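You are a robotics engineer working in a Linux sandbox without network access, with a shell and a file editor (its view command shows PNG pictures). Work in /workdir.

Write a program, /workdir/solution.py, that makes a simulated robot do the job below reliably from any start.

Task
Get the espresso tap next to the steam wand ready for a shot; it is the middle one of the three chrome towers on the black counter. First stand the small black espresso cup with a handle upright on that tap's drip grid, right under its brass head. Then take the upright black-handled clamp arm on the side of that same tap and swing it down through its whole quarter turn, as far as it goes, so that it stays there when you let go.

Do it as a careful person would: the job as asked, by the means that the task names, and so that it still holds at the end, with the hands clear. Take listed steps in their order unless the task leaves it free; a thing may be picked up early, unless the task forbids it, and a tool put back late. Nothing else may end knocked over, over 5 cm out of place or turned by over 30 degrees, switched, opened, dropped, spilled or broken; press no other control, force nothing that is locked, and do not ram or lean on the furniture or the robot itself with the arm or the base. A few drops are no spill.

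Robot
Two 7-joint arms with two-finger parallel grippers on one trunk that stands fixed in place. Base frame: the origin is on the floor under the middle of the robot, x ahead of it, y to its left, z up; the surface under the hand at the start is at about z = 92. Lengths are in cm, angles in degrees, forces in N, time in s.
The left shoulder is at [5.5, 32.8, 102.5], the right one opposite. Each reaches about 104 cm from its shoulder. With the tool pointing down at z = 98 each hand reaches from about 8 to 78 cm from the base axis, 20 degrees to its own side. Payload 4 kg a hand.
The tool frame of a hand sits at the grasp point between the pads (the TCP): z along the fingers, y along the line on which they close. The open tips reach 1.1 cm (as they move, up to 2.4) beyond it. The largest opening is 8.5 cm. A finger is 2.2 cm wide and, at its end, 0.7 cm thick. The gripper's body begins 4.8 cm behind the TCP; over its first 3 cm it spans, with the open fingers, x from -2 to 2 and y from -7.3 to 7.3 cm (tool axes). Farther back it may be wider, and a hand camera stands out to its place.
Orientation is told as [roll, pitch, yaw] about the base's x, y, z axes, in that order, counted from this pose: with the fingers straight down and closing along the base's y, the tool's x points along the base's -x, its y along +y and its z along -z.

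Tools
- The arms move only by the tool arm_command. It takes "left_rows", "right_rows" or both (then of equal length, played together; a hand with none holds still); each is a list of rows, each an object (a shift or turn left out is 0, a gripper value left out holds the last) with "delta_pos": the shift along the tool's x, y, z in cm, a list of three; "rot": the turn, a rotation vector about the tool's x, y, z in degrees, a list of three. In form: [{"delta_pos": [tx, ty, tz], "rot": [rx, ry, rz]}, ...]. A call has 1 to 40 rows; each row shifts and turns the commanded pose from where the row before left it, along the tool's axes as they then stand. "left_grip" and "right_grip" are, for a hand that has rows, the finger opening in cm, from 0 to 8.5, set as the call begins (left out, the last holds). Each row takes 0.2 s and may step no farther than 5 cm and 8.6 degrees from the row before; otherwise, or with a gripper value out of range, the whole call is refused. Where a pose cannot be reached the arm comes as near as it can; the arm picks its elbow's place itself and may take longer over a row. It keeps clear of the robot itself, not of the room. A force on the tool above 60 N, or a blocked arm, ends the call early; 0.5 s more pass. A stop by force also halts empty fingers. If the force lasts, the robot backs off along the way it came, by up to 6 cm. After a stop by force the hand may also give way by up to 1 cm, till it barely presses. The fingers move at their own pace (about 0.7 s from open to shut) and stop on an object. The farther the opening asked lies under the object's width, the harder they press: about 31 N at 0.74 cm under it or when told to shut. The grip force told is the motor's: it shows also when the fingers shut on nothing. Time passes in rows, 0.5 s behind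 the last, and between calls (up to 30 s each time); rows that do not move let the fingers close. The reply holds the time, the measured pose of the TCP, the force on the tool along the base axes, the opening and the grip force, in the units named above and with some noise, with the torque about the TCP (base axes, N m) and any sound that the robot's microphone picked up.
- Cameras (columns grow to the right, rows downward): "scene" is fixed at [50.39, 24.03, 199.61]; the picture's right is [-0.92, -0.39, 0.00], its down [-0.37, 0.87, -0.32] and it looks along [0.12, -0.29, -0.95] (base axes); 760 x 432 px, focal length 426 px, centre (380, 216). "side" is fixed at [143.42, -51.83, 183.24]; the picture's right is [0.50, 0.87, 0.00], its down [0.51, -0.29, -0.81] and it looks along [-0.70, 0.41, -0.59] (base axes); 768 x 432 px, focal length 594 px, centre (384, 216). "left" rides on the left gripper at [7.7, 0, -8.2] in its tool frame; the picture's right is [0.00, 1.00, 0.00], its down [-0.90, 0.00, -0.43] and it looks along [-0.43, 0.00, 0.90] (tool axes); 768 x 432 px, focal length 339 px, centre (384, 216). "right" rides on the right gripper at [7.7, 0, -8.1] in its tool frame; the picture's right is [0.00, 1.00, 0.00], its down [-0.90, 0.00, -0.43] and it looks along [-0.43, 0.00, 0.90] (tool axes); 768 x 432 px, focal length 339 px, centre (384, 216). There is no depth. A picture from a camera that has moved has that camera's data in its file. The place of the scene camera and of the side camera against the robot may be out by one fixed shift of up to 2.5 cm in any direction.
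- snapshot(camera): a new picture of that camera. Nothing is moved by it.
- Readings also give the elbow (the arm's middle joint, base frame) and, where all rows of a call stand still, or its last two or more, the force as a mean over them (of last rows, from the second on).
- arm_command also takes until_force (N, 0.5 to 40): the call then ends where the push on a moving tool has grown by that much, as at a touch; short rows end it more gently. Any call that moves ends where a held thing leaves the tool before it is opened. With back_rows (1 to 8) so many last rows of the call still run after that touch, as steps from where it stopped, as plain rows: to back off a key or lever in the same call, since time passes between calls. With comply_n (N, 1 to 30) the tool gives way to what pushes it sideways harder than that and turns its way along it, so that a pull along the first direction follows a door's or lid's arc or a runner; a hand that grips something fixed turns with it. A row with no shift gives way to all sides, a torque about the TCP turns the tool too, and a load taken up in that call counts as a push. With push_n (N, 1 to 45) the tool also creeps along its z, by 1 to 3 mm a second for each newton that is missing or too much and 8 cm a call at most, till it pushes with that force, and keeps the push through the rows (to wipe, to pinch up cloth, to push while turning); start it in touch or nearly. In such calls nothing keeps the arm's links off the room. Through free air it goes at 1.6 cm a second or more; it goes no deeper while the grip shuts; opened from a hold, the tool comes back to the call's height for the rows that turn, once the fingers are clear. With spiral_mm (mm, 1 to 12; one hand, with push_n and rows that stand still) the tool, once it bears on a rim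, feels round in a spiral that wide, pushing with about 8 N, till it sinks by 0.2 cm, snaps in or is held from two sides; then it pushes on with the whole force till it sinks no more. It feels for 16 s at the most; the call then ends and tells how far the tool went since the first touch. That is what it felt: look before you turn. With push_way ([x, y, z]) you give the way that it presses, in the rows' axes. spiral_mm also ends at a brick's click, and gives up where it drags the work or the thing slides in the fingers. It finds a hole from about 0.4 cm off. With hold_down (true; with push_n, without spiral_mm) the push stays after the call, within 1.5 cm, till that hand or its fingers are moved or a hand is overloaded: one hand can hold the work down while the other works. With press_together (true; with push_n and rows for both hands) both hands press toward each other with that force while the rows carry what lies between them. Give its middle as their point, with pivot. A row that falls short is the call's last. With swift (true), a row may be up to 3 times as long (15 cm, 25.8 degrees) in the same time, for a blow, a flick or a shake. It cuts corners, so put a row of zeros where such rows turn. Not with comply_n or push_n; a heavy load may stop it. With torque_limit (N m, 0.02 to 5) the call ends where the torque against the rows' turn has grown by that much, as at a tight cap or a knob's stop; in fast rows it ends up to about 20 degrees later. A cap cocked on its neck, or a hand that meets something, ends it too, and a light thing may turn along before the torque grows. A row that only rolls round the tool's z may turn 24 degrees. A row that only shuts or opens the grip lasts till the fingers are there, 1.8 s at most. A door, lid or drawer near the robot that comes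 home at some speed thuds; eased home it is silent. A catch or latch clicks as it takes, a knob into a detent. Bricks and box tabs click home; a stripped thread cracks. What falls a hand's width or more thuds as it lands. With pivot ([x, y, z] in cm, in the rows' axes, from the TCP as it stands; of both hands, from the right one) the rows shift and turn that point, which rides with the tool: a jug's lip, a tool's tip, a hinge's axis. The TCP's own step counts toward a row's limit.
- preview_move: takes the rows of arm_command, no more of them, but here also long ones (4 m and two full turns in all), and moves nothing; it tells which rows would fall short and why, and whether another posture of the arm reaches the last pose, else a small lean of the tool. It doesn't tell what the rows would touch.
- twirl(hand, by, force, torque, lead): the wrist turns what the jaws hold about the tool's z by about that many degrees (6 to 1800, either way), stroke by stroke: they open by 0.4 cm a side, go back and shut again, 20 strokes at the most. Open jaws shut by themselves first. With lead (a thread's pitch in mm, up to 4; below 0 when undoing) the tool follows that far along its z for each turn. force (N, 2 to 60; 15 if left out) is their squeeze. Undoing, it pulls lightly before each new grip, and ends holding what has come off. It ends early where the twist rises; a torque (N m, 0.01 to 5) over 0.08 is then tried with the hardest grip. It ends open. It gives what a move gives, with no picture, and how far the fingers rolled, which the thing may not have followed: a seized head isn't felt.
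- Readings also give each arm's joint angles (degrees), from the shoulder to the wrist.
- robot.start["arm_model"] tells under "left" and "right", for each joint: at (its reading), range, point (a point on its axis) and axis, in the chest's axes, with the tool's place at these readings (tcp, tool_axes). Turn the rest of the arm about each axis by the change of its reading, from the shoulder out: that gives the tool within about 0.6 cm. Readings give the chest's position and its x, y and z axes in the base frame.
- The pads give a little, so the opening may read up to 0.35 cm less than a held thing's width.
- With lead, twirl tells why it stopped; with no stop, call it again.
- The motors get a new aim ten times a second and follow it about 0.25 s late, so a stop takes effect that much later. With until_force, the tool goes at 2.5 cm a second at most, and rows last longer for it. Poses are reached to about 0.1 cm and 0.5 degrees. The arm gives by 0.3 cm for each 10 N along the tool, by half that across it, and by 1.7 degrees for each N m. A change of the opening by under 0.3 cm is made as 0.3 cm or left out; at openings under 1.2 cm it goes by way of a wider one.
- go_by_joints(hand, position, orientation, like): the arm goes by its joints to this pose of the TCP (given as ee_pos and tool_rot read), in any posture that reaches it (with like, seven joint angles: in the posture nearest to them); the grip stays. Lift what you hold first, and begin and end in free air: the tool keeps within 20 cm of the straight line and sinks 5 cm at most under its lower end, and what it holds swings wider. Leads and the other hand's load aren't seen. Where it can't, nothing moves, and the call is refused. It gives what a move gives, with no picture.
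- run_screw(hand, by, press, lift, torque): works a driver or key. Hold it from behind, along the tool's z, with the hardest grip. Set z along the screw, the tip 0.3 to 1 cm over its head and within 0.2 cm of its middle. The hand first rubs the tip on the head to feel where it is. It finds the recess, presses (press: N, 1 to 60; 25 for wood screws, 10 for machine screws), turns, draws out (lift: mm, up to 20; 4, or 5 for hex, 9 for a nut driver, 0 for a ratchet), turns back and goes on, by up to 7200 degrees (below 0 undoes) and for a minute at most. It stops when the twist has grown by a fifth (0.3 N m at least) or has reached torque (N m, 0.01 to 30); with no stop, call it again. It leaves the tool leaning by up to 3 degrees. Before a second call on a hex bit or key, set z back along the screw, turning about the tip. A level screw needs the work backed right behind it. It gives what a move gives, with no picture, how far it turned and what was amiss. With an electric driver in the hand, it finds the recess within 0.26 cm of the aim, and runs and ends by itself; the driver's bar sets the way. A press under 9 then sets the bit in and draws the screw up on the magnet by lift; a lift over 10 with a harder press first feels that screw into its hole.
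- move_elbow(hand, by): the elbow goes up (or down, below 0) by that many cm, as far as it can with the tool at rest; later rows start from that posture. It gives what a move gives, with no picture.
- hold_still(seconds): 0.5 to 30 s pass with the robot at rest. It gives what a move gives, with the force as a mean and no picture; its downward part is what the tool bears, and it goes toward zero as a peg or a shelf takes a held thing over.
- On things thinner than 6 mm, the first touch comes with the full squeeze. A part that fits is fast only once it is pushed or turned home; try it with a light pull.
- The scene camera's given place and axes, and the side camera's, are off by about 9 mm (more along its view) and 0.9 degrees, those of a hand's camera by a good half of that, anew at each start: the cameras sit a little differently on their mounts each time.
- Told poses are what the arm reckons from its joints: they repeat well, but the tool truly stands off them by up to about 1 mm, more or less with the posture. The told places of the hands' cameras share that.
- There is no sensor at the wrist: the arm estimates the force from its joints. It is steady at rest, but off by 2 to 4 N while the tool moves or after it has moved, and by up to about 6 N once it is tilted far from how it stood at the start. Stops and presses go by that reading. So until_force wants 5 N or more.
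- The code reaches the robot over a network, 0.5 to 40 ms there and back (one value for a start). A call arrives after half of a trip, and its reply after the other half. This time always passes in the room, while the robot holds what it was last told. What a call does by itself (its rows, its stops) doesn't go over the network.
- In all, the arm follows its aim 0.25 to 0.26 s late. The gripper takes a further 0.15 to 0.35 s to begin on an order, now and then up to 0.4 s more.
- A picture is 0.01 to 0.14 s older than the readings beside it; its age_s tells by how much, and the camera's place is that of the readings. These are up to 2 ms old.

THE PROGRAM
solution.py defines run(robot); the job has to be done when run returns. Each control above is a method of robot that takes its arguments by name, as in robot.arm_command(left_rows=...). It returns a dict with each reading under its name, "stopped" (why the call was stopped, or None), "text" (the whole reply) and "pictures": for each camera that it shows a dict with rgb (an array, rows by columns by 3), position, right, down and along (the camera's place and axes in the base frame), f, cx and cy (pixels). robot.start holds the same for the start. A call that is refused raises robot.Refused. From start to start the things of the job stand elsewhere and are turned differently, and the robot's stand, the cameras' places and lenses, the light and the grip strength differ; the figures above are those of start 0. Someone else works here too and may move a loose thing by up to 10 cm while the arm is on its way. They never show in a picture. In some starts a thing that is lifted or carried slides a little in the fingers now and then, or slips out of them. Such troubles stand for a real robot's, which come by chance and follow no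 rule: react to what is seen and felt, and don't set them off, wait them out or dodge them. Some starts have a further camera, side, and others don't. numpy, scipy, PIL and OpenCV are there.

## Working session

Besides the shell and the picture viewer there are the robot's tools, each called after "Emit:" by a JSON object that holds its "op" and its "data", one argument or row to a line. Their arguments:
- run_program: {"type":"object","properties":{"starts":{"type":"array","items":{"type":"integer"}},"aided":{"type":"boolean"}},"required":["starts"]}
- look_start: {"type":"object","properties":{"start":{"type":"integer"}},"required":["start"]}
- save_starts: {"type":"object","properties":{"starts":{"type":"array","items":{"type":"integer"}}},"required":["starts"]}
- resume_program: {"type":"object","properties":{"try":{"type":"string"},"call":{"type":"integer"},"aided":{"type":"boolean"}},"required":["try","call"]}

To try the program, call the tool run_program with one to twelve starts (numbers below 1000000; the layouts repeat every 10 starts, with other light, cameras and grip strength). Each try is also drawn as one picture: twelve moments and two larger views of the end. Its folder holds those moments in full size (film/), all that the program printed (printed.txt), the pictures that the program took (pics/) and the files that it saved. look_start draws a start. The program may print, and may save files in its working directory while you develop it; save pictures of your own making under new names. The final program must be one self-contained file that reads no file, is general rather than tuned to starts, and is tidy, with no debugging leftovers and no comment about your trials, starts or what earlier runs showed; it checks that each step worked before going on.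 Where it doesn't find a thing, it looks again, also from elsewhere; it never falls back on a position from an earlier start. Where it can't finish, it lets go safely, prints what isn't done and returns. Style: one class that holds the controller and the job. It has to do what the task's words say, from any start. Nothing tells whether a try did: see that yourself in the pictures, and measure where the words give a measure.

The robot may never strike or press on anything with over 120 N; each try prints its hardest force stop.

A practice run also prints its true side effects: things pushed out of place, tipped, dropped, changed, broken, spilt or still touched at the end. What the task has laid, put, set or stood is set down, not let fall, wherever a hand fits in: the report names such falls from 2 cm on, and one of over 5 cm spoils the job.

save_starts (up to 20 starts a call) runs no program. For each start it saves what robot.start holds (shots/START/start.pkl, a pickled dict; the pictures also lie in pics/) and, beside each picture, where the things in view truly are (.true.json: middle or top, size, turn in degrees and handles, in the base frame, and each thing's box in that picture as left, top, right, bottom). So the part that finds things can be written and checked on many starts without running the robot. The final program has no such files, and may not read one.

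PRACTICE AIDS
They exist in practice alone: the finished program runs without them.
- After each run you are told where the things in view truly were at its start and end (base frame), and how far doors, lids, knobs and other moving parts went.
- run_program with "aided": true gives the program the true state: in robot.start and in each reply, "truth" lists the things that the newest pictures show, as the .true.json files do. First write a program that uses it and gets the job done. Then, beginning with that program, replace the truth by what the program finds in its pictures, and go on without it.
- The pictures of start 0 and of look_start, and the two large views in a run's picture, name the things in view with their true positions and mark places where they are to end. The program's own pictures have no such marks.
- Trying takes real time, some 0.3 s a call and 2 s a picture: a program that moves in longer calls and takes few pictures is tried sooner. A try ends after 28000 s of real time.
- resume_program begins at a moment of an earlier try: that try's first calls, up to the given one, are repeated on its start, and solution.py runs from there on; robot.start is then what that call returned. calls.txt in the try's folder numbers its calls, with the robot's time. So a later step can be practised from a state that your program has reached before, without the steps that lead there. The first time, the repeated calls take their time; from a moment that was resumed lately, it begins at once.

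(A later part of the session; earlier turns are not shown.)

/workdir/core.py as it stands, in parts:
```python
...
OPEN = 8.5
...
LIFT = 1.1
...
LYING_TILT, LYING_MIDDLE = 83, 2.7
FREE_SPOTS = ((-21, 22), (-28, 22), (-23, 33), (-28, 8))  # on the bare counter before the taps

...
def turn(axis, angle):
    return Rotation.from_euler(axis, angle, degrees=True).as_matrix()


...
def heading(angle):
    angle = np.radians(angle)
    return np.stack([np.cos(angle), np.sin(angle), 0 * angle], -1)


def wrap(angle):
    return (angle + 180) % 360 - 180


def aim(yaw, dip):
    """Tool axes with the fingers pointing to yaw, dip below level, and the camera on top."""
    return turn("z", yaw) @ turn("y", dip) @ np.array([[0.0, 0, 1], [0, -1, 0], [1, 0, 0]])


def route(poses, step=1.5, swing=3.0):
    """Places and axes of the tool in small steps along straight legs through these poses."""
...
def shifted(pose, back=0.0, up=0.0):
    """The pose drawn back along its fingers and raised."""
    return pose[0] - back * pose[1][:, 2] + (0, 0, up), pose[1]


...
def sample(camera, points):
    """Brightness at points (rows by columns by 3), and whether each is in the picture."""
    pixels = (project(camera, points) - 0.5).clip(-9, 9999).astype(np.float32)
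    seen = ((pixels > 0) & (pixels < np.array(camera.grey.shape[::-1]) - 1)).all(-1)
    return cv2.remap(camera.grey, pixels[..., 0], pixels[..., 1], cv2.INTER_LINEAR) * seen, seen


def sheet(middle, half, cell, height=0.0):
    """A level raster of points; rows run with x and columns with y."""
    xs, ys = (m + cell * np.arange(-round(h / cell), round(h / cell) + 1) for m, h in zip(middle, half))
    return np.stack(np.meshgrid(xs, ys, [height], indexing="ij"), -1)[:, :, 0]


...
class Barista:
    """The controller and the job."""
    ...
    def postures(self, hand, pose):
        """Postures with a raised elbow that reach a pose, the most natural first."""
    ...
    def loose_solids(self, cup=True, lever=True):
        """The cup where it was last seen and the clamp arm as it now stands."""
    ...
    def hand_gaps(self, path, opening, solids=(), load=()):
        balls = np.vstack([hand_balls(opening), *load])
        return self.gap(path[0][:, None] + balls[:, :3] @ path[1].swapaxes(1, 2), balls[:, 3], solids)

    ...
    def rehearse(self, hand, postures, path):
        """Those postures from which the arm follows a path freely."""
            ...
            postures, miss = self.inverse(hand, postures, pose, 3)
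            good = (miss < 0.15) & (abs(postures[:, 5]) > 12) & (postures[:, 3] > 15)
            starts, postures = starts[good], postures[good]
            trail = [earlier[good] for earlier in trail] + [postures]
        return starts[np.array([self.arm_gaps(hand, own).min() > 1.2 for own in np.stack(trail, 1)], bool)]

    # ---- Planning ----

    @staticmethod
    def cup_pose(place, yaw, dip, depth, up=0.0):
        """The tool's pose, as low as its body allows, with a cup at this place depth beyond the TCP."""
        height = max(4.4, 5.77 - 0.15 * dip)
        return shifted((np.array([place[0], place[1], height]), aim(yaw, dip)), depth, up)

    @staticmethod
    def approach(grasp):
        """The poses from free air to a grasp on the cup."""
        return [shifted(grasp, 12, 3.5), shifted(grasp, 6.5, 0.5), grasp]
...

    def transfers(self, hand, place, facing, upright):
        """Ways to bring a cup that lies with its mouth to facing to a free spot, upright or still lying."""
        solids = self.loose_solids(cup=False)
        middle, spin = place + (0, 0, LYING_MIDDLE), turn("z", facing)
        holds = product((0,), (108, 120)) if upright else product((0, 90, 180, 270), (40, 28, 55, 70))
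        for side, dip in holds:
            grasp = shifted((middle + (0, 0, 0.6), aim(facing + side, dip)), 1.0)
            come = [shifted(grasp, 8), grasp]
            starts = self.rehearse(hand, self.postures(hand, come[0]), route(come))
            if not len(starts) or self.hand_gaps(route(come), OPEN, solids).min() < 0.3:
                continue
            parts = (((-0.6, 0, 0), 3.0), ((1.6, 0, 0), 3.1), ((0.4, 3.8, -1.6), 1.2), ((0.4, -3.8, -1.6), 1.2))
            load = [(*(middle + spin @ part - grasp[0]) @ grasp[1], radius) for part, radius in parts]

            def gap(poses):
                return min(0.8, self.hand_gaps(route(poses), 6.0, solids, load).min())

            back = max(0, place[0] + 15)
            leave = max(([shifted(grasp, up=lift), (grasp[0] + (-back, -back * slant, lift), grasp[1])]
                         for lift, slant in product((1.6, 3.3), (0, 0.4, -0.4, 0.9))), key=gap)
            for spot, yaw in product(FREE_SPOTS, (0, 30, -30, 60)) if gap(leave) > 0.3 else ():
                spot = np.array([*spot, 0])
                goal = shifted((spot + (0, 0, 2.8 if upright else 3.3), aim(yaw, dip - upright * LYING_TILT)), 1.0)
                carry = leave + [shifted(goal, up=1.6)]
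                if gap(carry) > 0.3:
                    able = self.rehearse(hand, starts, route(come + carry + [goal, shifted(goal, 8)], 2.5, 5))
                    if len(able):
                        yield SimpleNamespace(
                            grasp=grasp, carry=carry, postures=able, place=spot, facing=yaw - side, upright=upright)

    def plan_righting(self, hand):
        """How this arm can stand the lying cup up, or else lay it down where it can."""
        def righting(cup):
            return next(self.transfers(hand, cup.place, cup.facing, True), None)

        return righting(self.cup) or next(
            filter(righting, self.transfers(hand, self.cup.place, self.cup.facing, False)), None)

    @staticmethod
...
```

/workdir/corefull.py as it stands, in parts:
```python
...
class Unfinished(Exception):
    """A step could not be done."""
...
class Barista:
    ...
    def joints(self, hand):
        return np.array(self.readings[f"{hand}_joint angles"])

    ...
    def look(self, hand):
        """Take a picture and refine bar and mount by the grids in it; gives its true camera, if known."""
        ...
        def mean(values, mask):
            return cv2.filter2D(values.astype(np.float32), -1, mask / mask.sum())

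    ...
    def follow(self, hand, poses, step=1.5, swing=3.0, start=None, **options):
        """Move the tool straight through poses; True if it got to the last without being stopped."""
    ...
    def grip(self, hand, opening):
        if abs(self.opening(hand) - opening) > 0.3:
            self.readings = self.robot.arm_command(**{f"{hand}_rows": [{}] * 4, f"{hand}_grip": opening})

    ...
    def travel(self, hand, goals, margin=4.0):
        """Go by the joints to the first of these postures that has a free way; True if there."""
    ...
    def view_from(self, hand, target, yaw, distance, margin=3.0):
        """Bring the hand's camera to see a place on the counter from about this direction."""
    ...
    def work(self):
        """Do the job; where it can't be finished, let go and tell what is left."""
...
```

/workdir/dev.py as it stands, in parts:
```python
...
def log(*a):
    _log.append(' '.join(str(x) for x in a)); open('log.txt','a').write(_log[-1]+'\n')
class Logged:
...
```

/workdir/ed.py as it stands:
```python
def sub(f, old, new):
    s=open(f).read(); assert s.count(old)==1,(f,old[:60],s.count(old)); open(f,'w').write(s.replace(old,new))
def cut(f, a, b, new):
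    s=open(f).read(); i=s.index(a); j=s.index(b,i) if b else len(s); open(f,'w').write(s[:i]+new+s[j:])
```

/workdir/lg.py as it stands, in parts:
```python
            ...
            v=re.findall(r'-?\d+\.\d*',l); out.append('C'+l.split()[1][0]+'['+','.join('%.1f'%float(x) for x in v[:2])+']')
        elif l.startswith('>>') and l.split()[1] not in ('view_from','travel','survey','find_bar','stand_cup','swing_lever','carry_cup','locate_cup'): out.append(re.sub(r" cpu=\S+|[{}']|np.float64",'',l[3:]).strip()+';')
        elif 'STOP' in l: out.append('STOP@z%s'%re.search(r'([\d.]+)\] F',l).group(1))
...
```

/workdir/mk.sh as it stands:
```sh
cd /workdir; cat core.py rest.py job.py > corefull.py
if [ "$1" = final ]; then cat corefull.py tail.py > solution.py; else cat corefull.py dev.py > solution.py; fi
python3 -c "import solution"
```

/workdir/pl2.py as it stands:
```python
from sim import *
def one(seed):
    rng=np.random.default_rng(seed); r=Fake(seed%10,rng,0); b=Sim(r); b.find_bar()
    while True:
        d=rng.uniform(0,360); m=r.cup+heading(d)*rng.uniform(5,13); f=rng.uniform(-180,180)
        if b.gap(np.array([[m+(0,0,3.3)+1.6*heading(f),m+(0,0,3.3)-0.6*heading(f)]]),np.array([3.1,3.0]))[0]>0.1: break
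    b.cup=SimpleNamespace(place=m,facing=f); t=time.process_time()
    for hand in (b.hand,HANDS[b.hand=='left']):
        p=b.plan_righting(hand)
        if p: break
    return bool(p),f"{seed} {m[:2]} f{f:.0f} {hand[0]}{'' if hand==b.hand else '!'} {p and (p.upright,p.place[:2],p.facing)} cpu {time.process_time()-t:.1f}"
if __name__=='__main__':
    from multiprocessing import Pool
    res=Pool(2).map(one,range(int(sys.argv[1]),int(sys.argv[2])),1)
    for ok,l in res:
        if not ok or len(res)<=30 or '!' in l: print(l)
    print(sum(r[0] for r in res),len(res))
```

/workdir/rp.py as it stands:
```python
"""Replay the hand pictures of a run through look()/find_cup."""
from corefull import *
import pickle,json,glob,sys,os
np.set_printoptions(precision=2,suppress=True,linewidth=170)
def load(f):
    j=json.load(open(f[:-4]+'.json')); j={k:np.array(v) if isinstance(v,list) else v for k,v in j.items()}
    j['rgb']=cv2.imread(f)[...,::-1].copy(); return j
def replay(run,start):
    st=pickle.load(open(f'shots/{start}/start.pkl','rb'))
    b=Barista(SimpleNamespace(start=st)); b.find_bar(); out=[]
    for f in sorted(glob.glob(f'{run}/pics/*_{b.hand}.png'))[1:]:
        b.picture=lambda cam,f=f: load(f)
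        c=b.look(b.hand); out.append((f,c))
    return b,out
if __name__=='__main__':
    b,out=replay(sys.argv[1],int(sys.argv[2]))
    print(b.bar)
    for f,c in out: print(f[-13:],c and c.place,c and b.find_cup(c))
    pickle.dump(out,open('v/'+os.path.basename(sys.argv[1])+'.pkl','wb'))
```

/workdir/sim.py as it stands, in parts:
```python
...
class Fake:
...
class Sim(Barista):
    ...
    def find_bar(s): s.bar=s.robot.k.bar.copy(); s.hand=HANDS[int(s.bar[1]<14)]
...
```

```bash
cd /workdir; export OMP_NUM_THREADS=1 OPENBLAS_NUM_THREADS=1; python3 - <<'E'
from ed import *
cut('core.py','    def transfers(self','    def plan_righting','''    def transfers(self, hand, cup, upright):
        """Ways to bring a cup that lies on its side to a free spot, upright or still lying."""
        solids, middle = self.loose_solids(cup=False), cup.place + (0, 0, LYING_MIDDLE)
        parts = [(middle + turn("z", cup.facing) @ part[:3], part[3]) for part in LYING_BALLS]
        yaws = [cup.facing + off + side for off in (0, 12, -12, 24, -24, 36, -36) for side in (0, 90, 180, 270)]
        holds = product([yaw for yaw in yaws if abs(wrap(yaw)) < 75], (0, 1.2), (35, 22, 15, 50))
        for yaw, short, dip in product([cup.facing], [0], (108, 120)) if upright else holds:
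            grasp = shifted((middle + (0, 0, 0.6) - short * heading(yaw), aim(yaw, dip)), 1.0)
            come = [shifted(grasp, 8, 1), grasp]
            if self.hand_gaps(route(come), OPEN, solids).min() < 0.3:
                continue
            starts = self.rehearse(hand, self.postures(hand, come[0]), route(come))
            load = [(*(part - grasp[0]) @ grasp[1], radius) for part, radius in parts]

            def gap(poses):
                return min(0.8, self.hand_gaps(route(poses), 6.5, solids, load).min())

            back = max(0, cup.place[0] + 15)
            leave = max(([shifted(grasp, up=lift), (grasp[0] + (-back, -back * slant, lift), grasp[1])]
                         for lift, slant in product((LIFT, 3.3), (0, 0.4, -0.4, 0.9))), key=gap)
            for spot, facing in product(FREE_SPOTS, (0, 30, -30, 60)) if len(starts) and gap(leave) > 0.3 else ():
                height, lean = (2.8, dip - LYING_TILT) if upright else (3.3, dip)
                goal = shifted(((*spot, height) - short * heading(facing), aim(facing, lean)), 1.0)
                carry = leave + [shifted(goal, up=1.6)]
                if gap(carry) > 0.3:
                    able = self.rehearse(hand, starts, route(come + carry + [goal, shifted(goal, 8, 1)], 2.5, 5))
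                    if len(able):
                        yield SimpleNamespace(grasp=grasp, carry=carry, postures=able, upright=upright,
                                              place=np.array([*spot, 0]), facing=cup.facing + facing - yaw)

''')
cut('core.py','    def plan_righting','    @staticmethod\n    def lever_pose','''    def plan_righting(self, hand):
        """How this arm can stand the lying cup up, or else lay it down where it can."""
        def righting(cup):
            return next(self.transfers(hand, cup, True), None)

        return righting(self.cup) or next(filter(righting, self.transfers(hand, self.cup, False)), None)

''')
sub('core.py','FREE_SPOTS = ','LYING_BALLS = ((-0.6, 0, 0, 2.9), (1.6, 0, 0.2, 3.1), (0.4, 3.8, -1.6, 1.2), (0.4, -3.8, -1.6, 1.2))\nFREE_SPOTS = ')
E
sh mk.sh; time python3 pl2.py 0 200
```

```text
2 [ 6.8 39.1] f82 l! None cpu 0.2
3 [ 1.8 39.6] f108 l! (False, array([-28,   8]), -210.0) cpu 0.7
4 [ 5.7 32. ] f171 l! None cpu 0.2
10 [ 6.9 36.3] f118 l! None cpu 0.2
11 [ 7.1 44.5] f37 r! None cpu 0.2
13 [ 3.7 27.2] f112 l! (False, array([-28,   8]), -210.0) cpu 3.6
25 [ 4.5 36.8] f-102 r! None cpu 0.2
29 [ 7.7 36.7] f7 l! None cpu 0.2
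30 [ 1.2 46.5] f-147 l! None cpu 0.2
31 [ 5.5 34.8] f62 r! None cpu 0.2
32 [ 3.7 41.8] f-44 l! None cpu 0.9
33 [-13.1  39.4] f147 l! (True, array([-21,  22]), 60.0) cpu 2.9
35 [ 7.3 30.7] f-180 r! None cpu 0.2
51 [ 7.9 35.4] f-88 r! None cpu 0.2
53 [ 6.6 36.8] f-61 l! None cpu 0.2
64 [ 5.8 31.9] f-156 l! None cpu 0.2
65 [ 3.5 45. ] f34 r! None cpu 0.2
70 [ 1.8 43. ] f102 l! (False, array([-21,  22]), -210.0) cpu 0.5
79 [ 4.  31.2] f152 l! None cpu 1.9
82 [ 6.7 32.7] f158 l! None cpu 0.2
93 [ 5.1 35.2] f-15 l! None cpu 0.2
94 [ 4.5 37.3] f-86 l! None cpu 0.2
111 [ 4.5 43.2] f2 r! None cpu 0.3
112 [ 7.3 41.6] f108 l! None cpu 0.2
113 [ 1.4 38.7] f-128 l! (False, array([-23,  33]), -72.0) cpu 0.7
119 [ 6.  42.6] f-171 l! None cpu 0.2
120 [ 3.8 33.8] f-90 l! None cpu 0.7
130 [ 9.5 38.7] f77 l! None cpu 0.2
132 [ 5.7 42.6] f88 l! None cpu 0.2
133 [ 4.8 34.6] f-50 l! None cpu 0.2
134 [ 6.  33.4] f16 l! None cpu 0.2
142 [ 4.3 34.5] f53 l! None cpu 0.2
143 [-15.1  42.7] f2 l! (False, array([-21,  22]), -30.0) cpu 1.7
149 [ 5.3 37.4] f-100 l! None cpu 0.2
153 [ 4.4 32.3] f-140 l! None cpu 0.2
158 [ 5.2 31. ] f34 r! None cpu 0.2
162 [ 4.7 36.7] f52 l! None cpu 0.2
163 [-2.3 31.2] f24 l! (False, array([-21,  22]), -30.0) cpu 3.9
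164 [ 4.2 38.6] f-48 l! None cpu 0.5
167 [ 8.6 40.4] f-44 r! None cpu 0.3
171 [ 9.8 44.6] f15 r! None cpu 0.2
172 [ 4.5 44.6] f32 l! None cpu 0.2
173 [ 4.1 39.8] f-79 l! None cpu 0.3
179 [ 6.7 41.8] f-129 l! None cpu 0.2
183 [ 5.6 41.4] f89 l! None cpu 0.2
184 [ 6.8 36.2] f137 l! None cpu 0.2
193 [-11.2  35.8] f73 l! (False, array([-21,  22]), -30.0) cpu 4.8
195 [ 7.3 33.8] f102 r! None cpu 0.2
160 200
real	1m9.323s
user	2m16.104s
sys	0m1.032s
```

```bash
cd /workdir; export OMP_NUM_THREADS=1 OPENBLAS_NUM_THREADS=1; cat > pl3.py <<'E'
from sim import *
def best(lay,m,f):
    r=Fake(lay,np.random.default_rng(0),0); b=Sim(r); b.find_bar(); m=np.array([*m,0.]); b.cup=SimpleNamespace(place=m,facing=f)
    solids=b.loose_solids(cup=False); out=[]
    for short in (0,1.2,2.0):
        rows=[]
        for yaw,dip in product(range(-70,75,4),(10,15,22,28,35,50)):
            g=shifted((m+(0,0,max(3.3,5.77-.15*dip-np.sin(np.radians(dip))))-short*heading(yaw),aim(yaw,dip)),1.0)
            rows.append((round(b.hand_gaps(route([shifted(g,8,1),g]),OPEN,solids).min(),2),yaw,dip))
        ok=[r for r in rows if r[0]>.3]
        out.append(f"{max(rows)} n{len(ok)}")
    p=b.plan_righting(b.hand)
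    print(m[:2],f,out,p and (p.upright,p.place,p.facing))
best(4,(4.6,39.4),-108); best(2,(-1.8,46.5),100)
for m,f in (((6.8,39.1),82),((5.7,32),171),((4.5,36.8),-102),((1.2,46.5),-147),((3.7,41.8),-44),((3.5,45),34),((4.5,43.2),2),((4.1,39.8),-79),((5.7,42.6),88),((4.4,32.3),-140)): best(4,m,f)
E
python3 pl3.py | sed 's/np.float64//g'
```

```text
[ 4.6 39.4] -108 ['((0.72), -26, 35) n4', '((0.73), -14, 28) n9', '((0.92), -14, 28) n18'] None
[-1.8 46.5] 100 ['((0.35), 62, 10) n1', '((0.9), 58, 10) n8', '((1.04), 54, 15) n16'] None
[ 6.8 39.1] 82 ['((0.58), -22, 28) n1', '((0.57), -18, 28) n3', '((0.63), -14, 28) n4'] None
[ 5.7 32. ] 171 ['((-0.22), 2, 10) n0', '((0.51), 46, 10) n3', '((0.9), 46, 10) n7'] None
[ 4.5 36.8] -102 ['((0.28), -30, 28) n0', '((0.74), 26, 10) n11', '((0.9), 26, 10) n24'] None
[ 1.2 46.5] -147 ['((0.54), 42, 10) n2', '((0.56), 34, 10) n9', '((0.55), 38, 10) n9'] None
[ 3.7 41.8] -44 ['((0.79), -2, 28) n6', '((1.11), -2, 28) n14', '((1.36), -2, 28) n20'] None
[ 3.5 45. ] 34 ['((0.05), 34, 10) n0', '((0.72), 22, 22) n7', '((0.79), 18, 28) n12'] None
[ 4.5 43.2] 2 ['((0.54), 2, 28) n1', '((0.7), 6, 28) n7', '((1.07), 6, 28) n11'] None
[ 4.1 39.8] -79 ['((0.63), -14, 28) n4', '((0.79), -18, 35) n12', '((1.02), -10, 28) n25'] None
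[ 5.7 42.6] 88 ['((0.25), -2, 28) n0', '((0.59), -2, 28) n2', '((0.7), 2, 28) n3'] None
[ 4.4 32.3] -140 ['((0.83), 2, 10) n1', '((0.92), 2, 15) n14', '((1.04), 2, 15) n27'] None
```

```bash
cd /workdir; python3 - <<'E'
import json,glob
L=[(73,-8.5),(73,21.5),(78,-23.5),(78,6.5),(68,-23.5),(68,46.5),(73,31.5),(73,31.5),(78,26.5),(73,-38.5)]
for s in range(10):
    seen={}
    for f in glob.glob(f'shots/{s}/pics/*.true.json'):
        j=json.load(open(f)); j=j if isinstance(j,list) else j['things']
        for t in j:
            c=t.get('centre')
            if c and c[2]<103 and c[1]-L[s][1]>46 and 'grinder' not in t['name']: seen[t['name']]=(round(c[0]-L[s][0],1),round(c[1]-L[s][1],1),t.get('yaw'),t.get('size'))
    print(s,seen)
E
```

```text
0 {'portafilter': (-26.8, 53.5, -90.0, [8.6, 19.6, 3.2]), 'hand tamper': (-8.6, 54.0, 90.0, [5.7, 5.7, 9.0])}
1 {'portafilter': (-31.5, 53.5, -90.0, [8.6, 19.6, 3.2]), 'hand tamper': (-13.3, 54.0, 90.0, [5.7, 5.7, 9.0])}
2 {'portafilter': (-37.4, 53.5, -90.0, [8.6, 19.6, 3.2]), 'hand tamper': (-19.2, 54.0, 90.0, [5.7, 5.7, 9.0]), 'knock drawer': (-29.2, 62.9, None, None)}
3 {}
4 {'portafilter': (-16.5, 53.5, -90.0, [8.6, 19.6, 3.2]), 'hand tamper': (1.7, 54.0, 90.0, [5.7, 5.7, 9.0])}
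5 {}
6 {}
7 {'portafilter': (-39.1, 53.5, -90.0, [8.6, 19.6, 3.2]), 'hand tamper': (-20.9, 54.0, 90.0, [5.7, 5.7, 9.0])}
8 {'portafilter': (-35.8, 53.5, -90.0, [8.6, 19.6, 3.2])}
9 {'portafilter': (-20.2, 57.2, -90.0, [8.6, 19.6, 3.2]), 'hand tamper': (-2.0, 57.7, 90.0, [5.7, 5.7, 9.0])}
```

```bash
cd /workdir; export OMP_NUM_THREADS=1 OPENBLAS_NUM_THREADS=1; cat > tm.py <<'E'
from rp import *
base=pickle.load(open('shots/54/start.pkl','rb'))
def survey(run,n=3):
    st=dict(base); st['pictures']={os.path.basename(f)[4:-4]:load(f) for f in glob.glob(run+'/pics/000_*.png')}
    b=Barista(SimpleNamespace(start=st)); b.find_bar(); out=[]
    for f in sorted(glob.glob(f'{run}/pics/*_{b.hand}.png'))[1:n+1]:
        b.picture=lambda cam,f=f: load(f)
        c=b.look(b.hand); out.append((f,c))
    return b,out
if __name__=='__main__':
    res={}
    for run in sorted(glob.glob('runs/01[2-8]*')):
        try: b,out=survey(run,5); res[run]=out
        except Exception as e: print(run,e)
    pickle.dump(res,open('v/surveys.pkl','wb'))
E
time python3 tm.py; cat > tm2.py <<'E'
from rp import *
res=pickle.load(open('v/surveys.pkl','rb'))
for run,out in res.items():
    points=sheet((-10,55),(16,4),0.5,5.0); W=[]
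    for f,c in out[:3]:
        rgb=cv2.GaussianBlur(load(f)['rgb'].astype(np.float32),(0,0),1); c=SimpleNamespace(**vars(c))
        m=rgb.mean((0,1)); r,b=rgb[...,0]/m[0],rgb[...,2]/m[2]
        c.grey=(r-b)/(r+b+0.2); w,seen=sample(c,points); W.append(np.where(seen,w,9))
    W=np.array(W); w=W.min(0); ok=w>0.2
    i=np.unravel_index(np.where(w<5,w,0).argmax(),w.shape)
    print(run[5:],points[i][:2],W[:,i[0],i[1]],'unseen',(w>5).sum(),ok.any() and (points[ok].min(0)[:2],points[ok].max(0)[:2]))
E
python3 tm2.py | sed 's/array//g'
```

```text
012_start20 [-9.5 53. ] [0.52 9.   0.53] unseen 378 (([-26.,  51.]), ([ 6., 59.]))
012_start21 [-13.5  55.5] [9.   0.48 0.49] unseen 0 (([-14.5,  51. ]), ([-10.,  59.]))
012_start24 [ 2. 53.] [0.55 0.51 0.49] unseen 0 (([-0.5, 51. ]), ([ 6., 59.]))
012_start25 [-11.5  55.5] [9.   9.   0.49] unseen 488 (([-26.,  51.]), ([ 6., 59.]))
012_start28 [-18.5  53. ] [9.   0.51 9.  ] unseen 0 (([-19.,  51.]), ([-14.5,  59. ]))
012_start29 [-0.5 59. ] [9.   0.46 0.47] unseen 0 (([-5. , 51.5]), ([ 0., 59.]))
013_start2 [-20.  55.] [9.   9.   0.54] unseen 0 (([-20.5,  51. ]), ([-16.5,  59. ]))
013_start4 [ 1. 54.] [0.51 9.   0.5 ] unseen 0 (([-0.5, 51. ]), ([ 5.5, 59. ]))
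013_start5 [-11.5  55.5] [0.53 9.   0.49] unseen 0 (([-12.5,  51. ]), ([-8., 59.]))
013_start6 [-23.5  51. ] [9.   0.19 9.  ] unseen 0 False
013_start8 [-18.   55.5] [0.52 9.   0.51] unseen 0 (([-19.,  51.]), ([-15.,  59.]))
014_start30 [-9.5 53. ] [0.55 9.   0.53] unseen 0 (([-10.5,  51. ]), ([-5.5, 59. ]))
014_start31 [-14.   53.5] [0.49 9.   0.49] unseen 0 (([-15.,  51.]), ([-10.,  59.]))
014_start32 [-20.  55.] [9.   9.   0.56] unseen 0 (([-20.5,  51. ]), ([-16.5,  59. ]))
014_start33 [ 6.  51.5] [0.47 9.   9.  ] unseen 0 (([ 4., 51.]), ([ 6. , 53.5]))
014_start34 [ 1. 54.] [0.54 9.   0.5 ] unseen 0 (([-0.5, 51. ]), ([ 5., 59.]))
014_start35 [-11.5  56. ] [9.  9.  0.5] unseen 0 (([-13.,  51.]), ([-8., 59.]))
015_start36 [-5.5 53.5] [9.   0.19 9.  ] unseen 0 False
015_start37 [-21.5  55.5] [9.   0.49 9.  ] unseen 0 (([-22.,  51.]), ([-18.5,  59. ]))
015_start38 [-18.5  52. ] [0.51 9.   0.48] unseen 0 (([-19.,  51.]), ([-15.,  59.]))
015_start39 [-4. 54.] [9.  0.5 9. ] unseen 0 (([-5.5, 51. ]), ([ 0., 59.]))
015_start40 [-9. 55.] [0.54 9.   0.5 ] unseen 0 (([-10.5,  51. ]), ([-5.5, 59. ]))
015_start41 [-14.5  51.5] [9.   0.47 9.  ] unseen 0 (([-15.,  51.]), ([-10.,  59.]))
015_start42 [-20.   53.5] [9.   9.   0.51] unseen 0 (([-20.5,  51. ]), ([-16.5,  59. ]))
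015_start43 [ 5.5 51.5] [0.48 0.48 9.  ] unseen 0 (([ 5., 51.]), ([ 6. , 53.5]))
015_start44 [ 0.5 52.5] [0.53 0.52 9.  ] unseen 0 (([-14.,  51.]), ([ 6., 59.]))
015_start45 [-12.  52.] [0.48 9.   0.46] unseen 0 (([-12.5,  51. ]), ([-8.5, 59. ]))
016_start0 [-6.5 58. ] [0.5  9.   0.49] unseen 0 (([-10.5,  51. ]), ([-5.5, 59. ]))
016_start1 [-14.5  52.5] [0.51 9.   0.5 ] unseen 0 (([-15.,  51.]), ([-10.,  59.]))
016_start3 [ 6.  51.5] [0.47 0.46 9.  ] unseen 0 (([-20.5,  51. ]), ([ 6., 57.]))
016_start5 [-12.  52.] [0.5  9.   0.48] unseen 0 (([-12.5,  51. ]), ([-8., 59.]))
017_start40 [-8.5 56.5] [0.5  9.   0.48] unseen 0 (([-10.5,  51. ]), ([-5.5, 59. ]))
017_start41 [-14.5  51.5] [9.   0.47 9.  ] unseen 0 (([-15.,  51.]), ([-10.,  59.]))
017_start42 [-19.  58.] [9.   9.   0.49] unseen 0 (([-20.5,  51. ]), ([-16.5,  59. ]))
018_start46 [-7.5 58. ] [9.   0.24 9.  ] unseen 0 (([-9. , 52.5]), ([-5. , 58.5]))
018_start47 [-21.5  55. ] [9.   0.49 9.  ] unseen 0 (([-22.,  51.]), ([-18.5,  59. ]))
018_start48 [-18.5  52.5] [9.   0.52 9.  ] unseen 0 (([-19.,  51.]), ([-4.5, 59. ]))
018_start49 [-2.5 58.5] [9.   0.51 9.  ] unseen 0 (([-4.5, 53.5]), ([ 0., 59.]))
018_start50 [-6.5 57.5] [0.51 9.   0.51] unseen 0 (([-10.5,  51. ]), ([-5.5, 59. ]))
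018_start51 [-11.   58.5] [9.   0.47 9.  ] unseen 0 (([-15.,  51.]), ([-10.,  59.]))
018_start52 [-19.5  56.5] [9.   9.   0.48] unseen 0 (([-20.5,  51. ]), ([ 6., 59.]))
018_start53 [ 6. 51.] [0.45 0.45 9.  ] unseen 0 (([ 5., 51.]), ([ 6. , 53.5]))
018_start54 [ 1.5 55.5] [9.   0.45 9.  ] unseen 0 (([-0.5, 51. ]), ([ 6., 59.]))
018_start55 [-12.  53.] [0.5  9.   0.47] unseen 0 (([-12.5,  51. ]), ([-8., 59.]))
real	2m46.785s
user	2m46.146s
sys	0m3.672s
```

```bash
cd /workdir; export OMP_NUM_THREADS=1 OPENBLAS_NUM_THREADS=1; cat > tipdev.py <<'E'

import zlib
class Tipper(Dev):
    """Practice only: knocks the cup over once, instead of the first grasp."""
    tipped=False
    def knock(s,hand):
        rng=np.random.default_rng(zlib.crc32(s.robot.start['pictures']['left']['rgb'].tobytes())+SEED)
        for _ in range(400):
            d=rng.choice([90,90,60,40,120,-90,-60,-120,10]); yaw=rng.uniform(-10,45); far=rng.uniform(3,8)
            c=s.cup.place+(0,0,5.85); ax=aim(yaw,8)
            tip=lambda p:(p-1.6*ax[:,2],ax)
            a,b=tip(c-6.5*heading(d)),tip(c+(far-3)*heading(d))
            poses=[shifted(a,10,2),a,b,shifted(b,3,1.2),shifted(b,14,3)]
            if s.hand_gaps(route(poses),0.5).min()<0.5 or s.hand_gaps(route(poses[:2]),0.5,[(*np.repeat(s.cup.place[:2],2),0,5.5,3.2)]).min()<0.4: continue
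            if s.gap(np.array([[s.cup.place+(0,0,3.4)+(far+3)*heading(d)]]),3.0)[0]<0: continue
            st=s.rehearse(hand,s.postures(hand,poses[0]),route(poses))
            if len(st): break
        log('KNOCK',d,yaw,far)
        s.grip(hand,0.5); s.travel(hand,st); s.follow(hand,poses[1:2],1.5); s.follow(hand,poses[2:3],2.0); s.follow(hand,poses[3:],1.5); s.grip(hand,OPEN)
    def plan_cup(s,hand):
        if s.tipped: return super().plan_cup(hand)
        s.tipped=True; s.knock(hand)
        return s.after(hand)
E
cat > tipdata.py <<'E'
SEED=0
class Data(Tipper):
    refs=None
    def watch_cup(s,hand):
        o=super().watch_cup(hand); s.refs=(s.refs or [])+[(s.joints(hand),len(s.saved)-1,s.cup and s.cup.place)]; return o
    def after(s,hand):
        pairs=[]
        for q,i,place in s.refs[::-1]:
            if s.travel(hand,[q]) and s.look(hand): pairs.append((i,len(s.saved)-1,place))
        for yaw in (0,45): 
            if s.view_from(hand,s.cup.place,yaw,15): s.look(hand)
        pickle.dump(pairs,open('pairs.pkl','wb')); raise Unfinished('data')
def run(robot): Data(Logged(robot)).work()
E
sh mk.sh; cat corefull.py dev.py tipdev.py tipdata.py > solution.py; python3 -c "import solution"
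```

```text
(no output)
```

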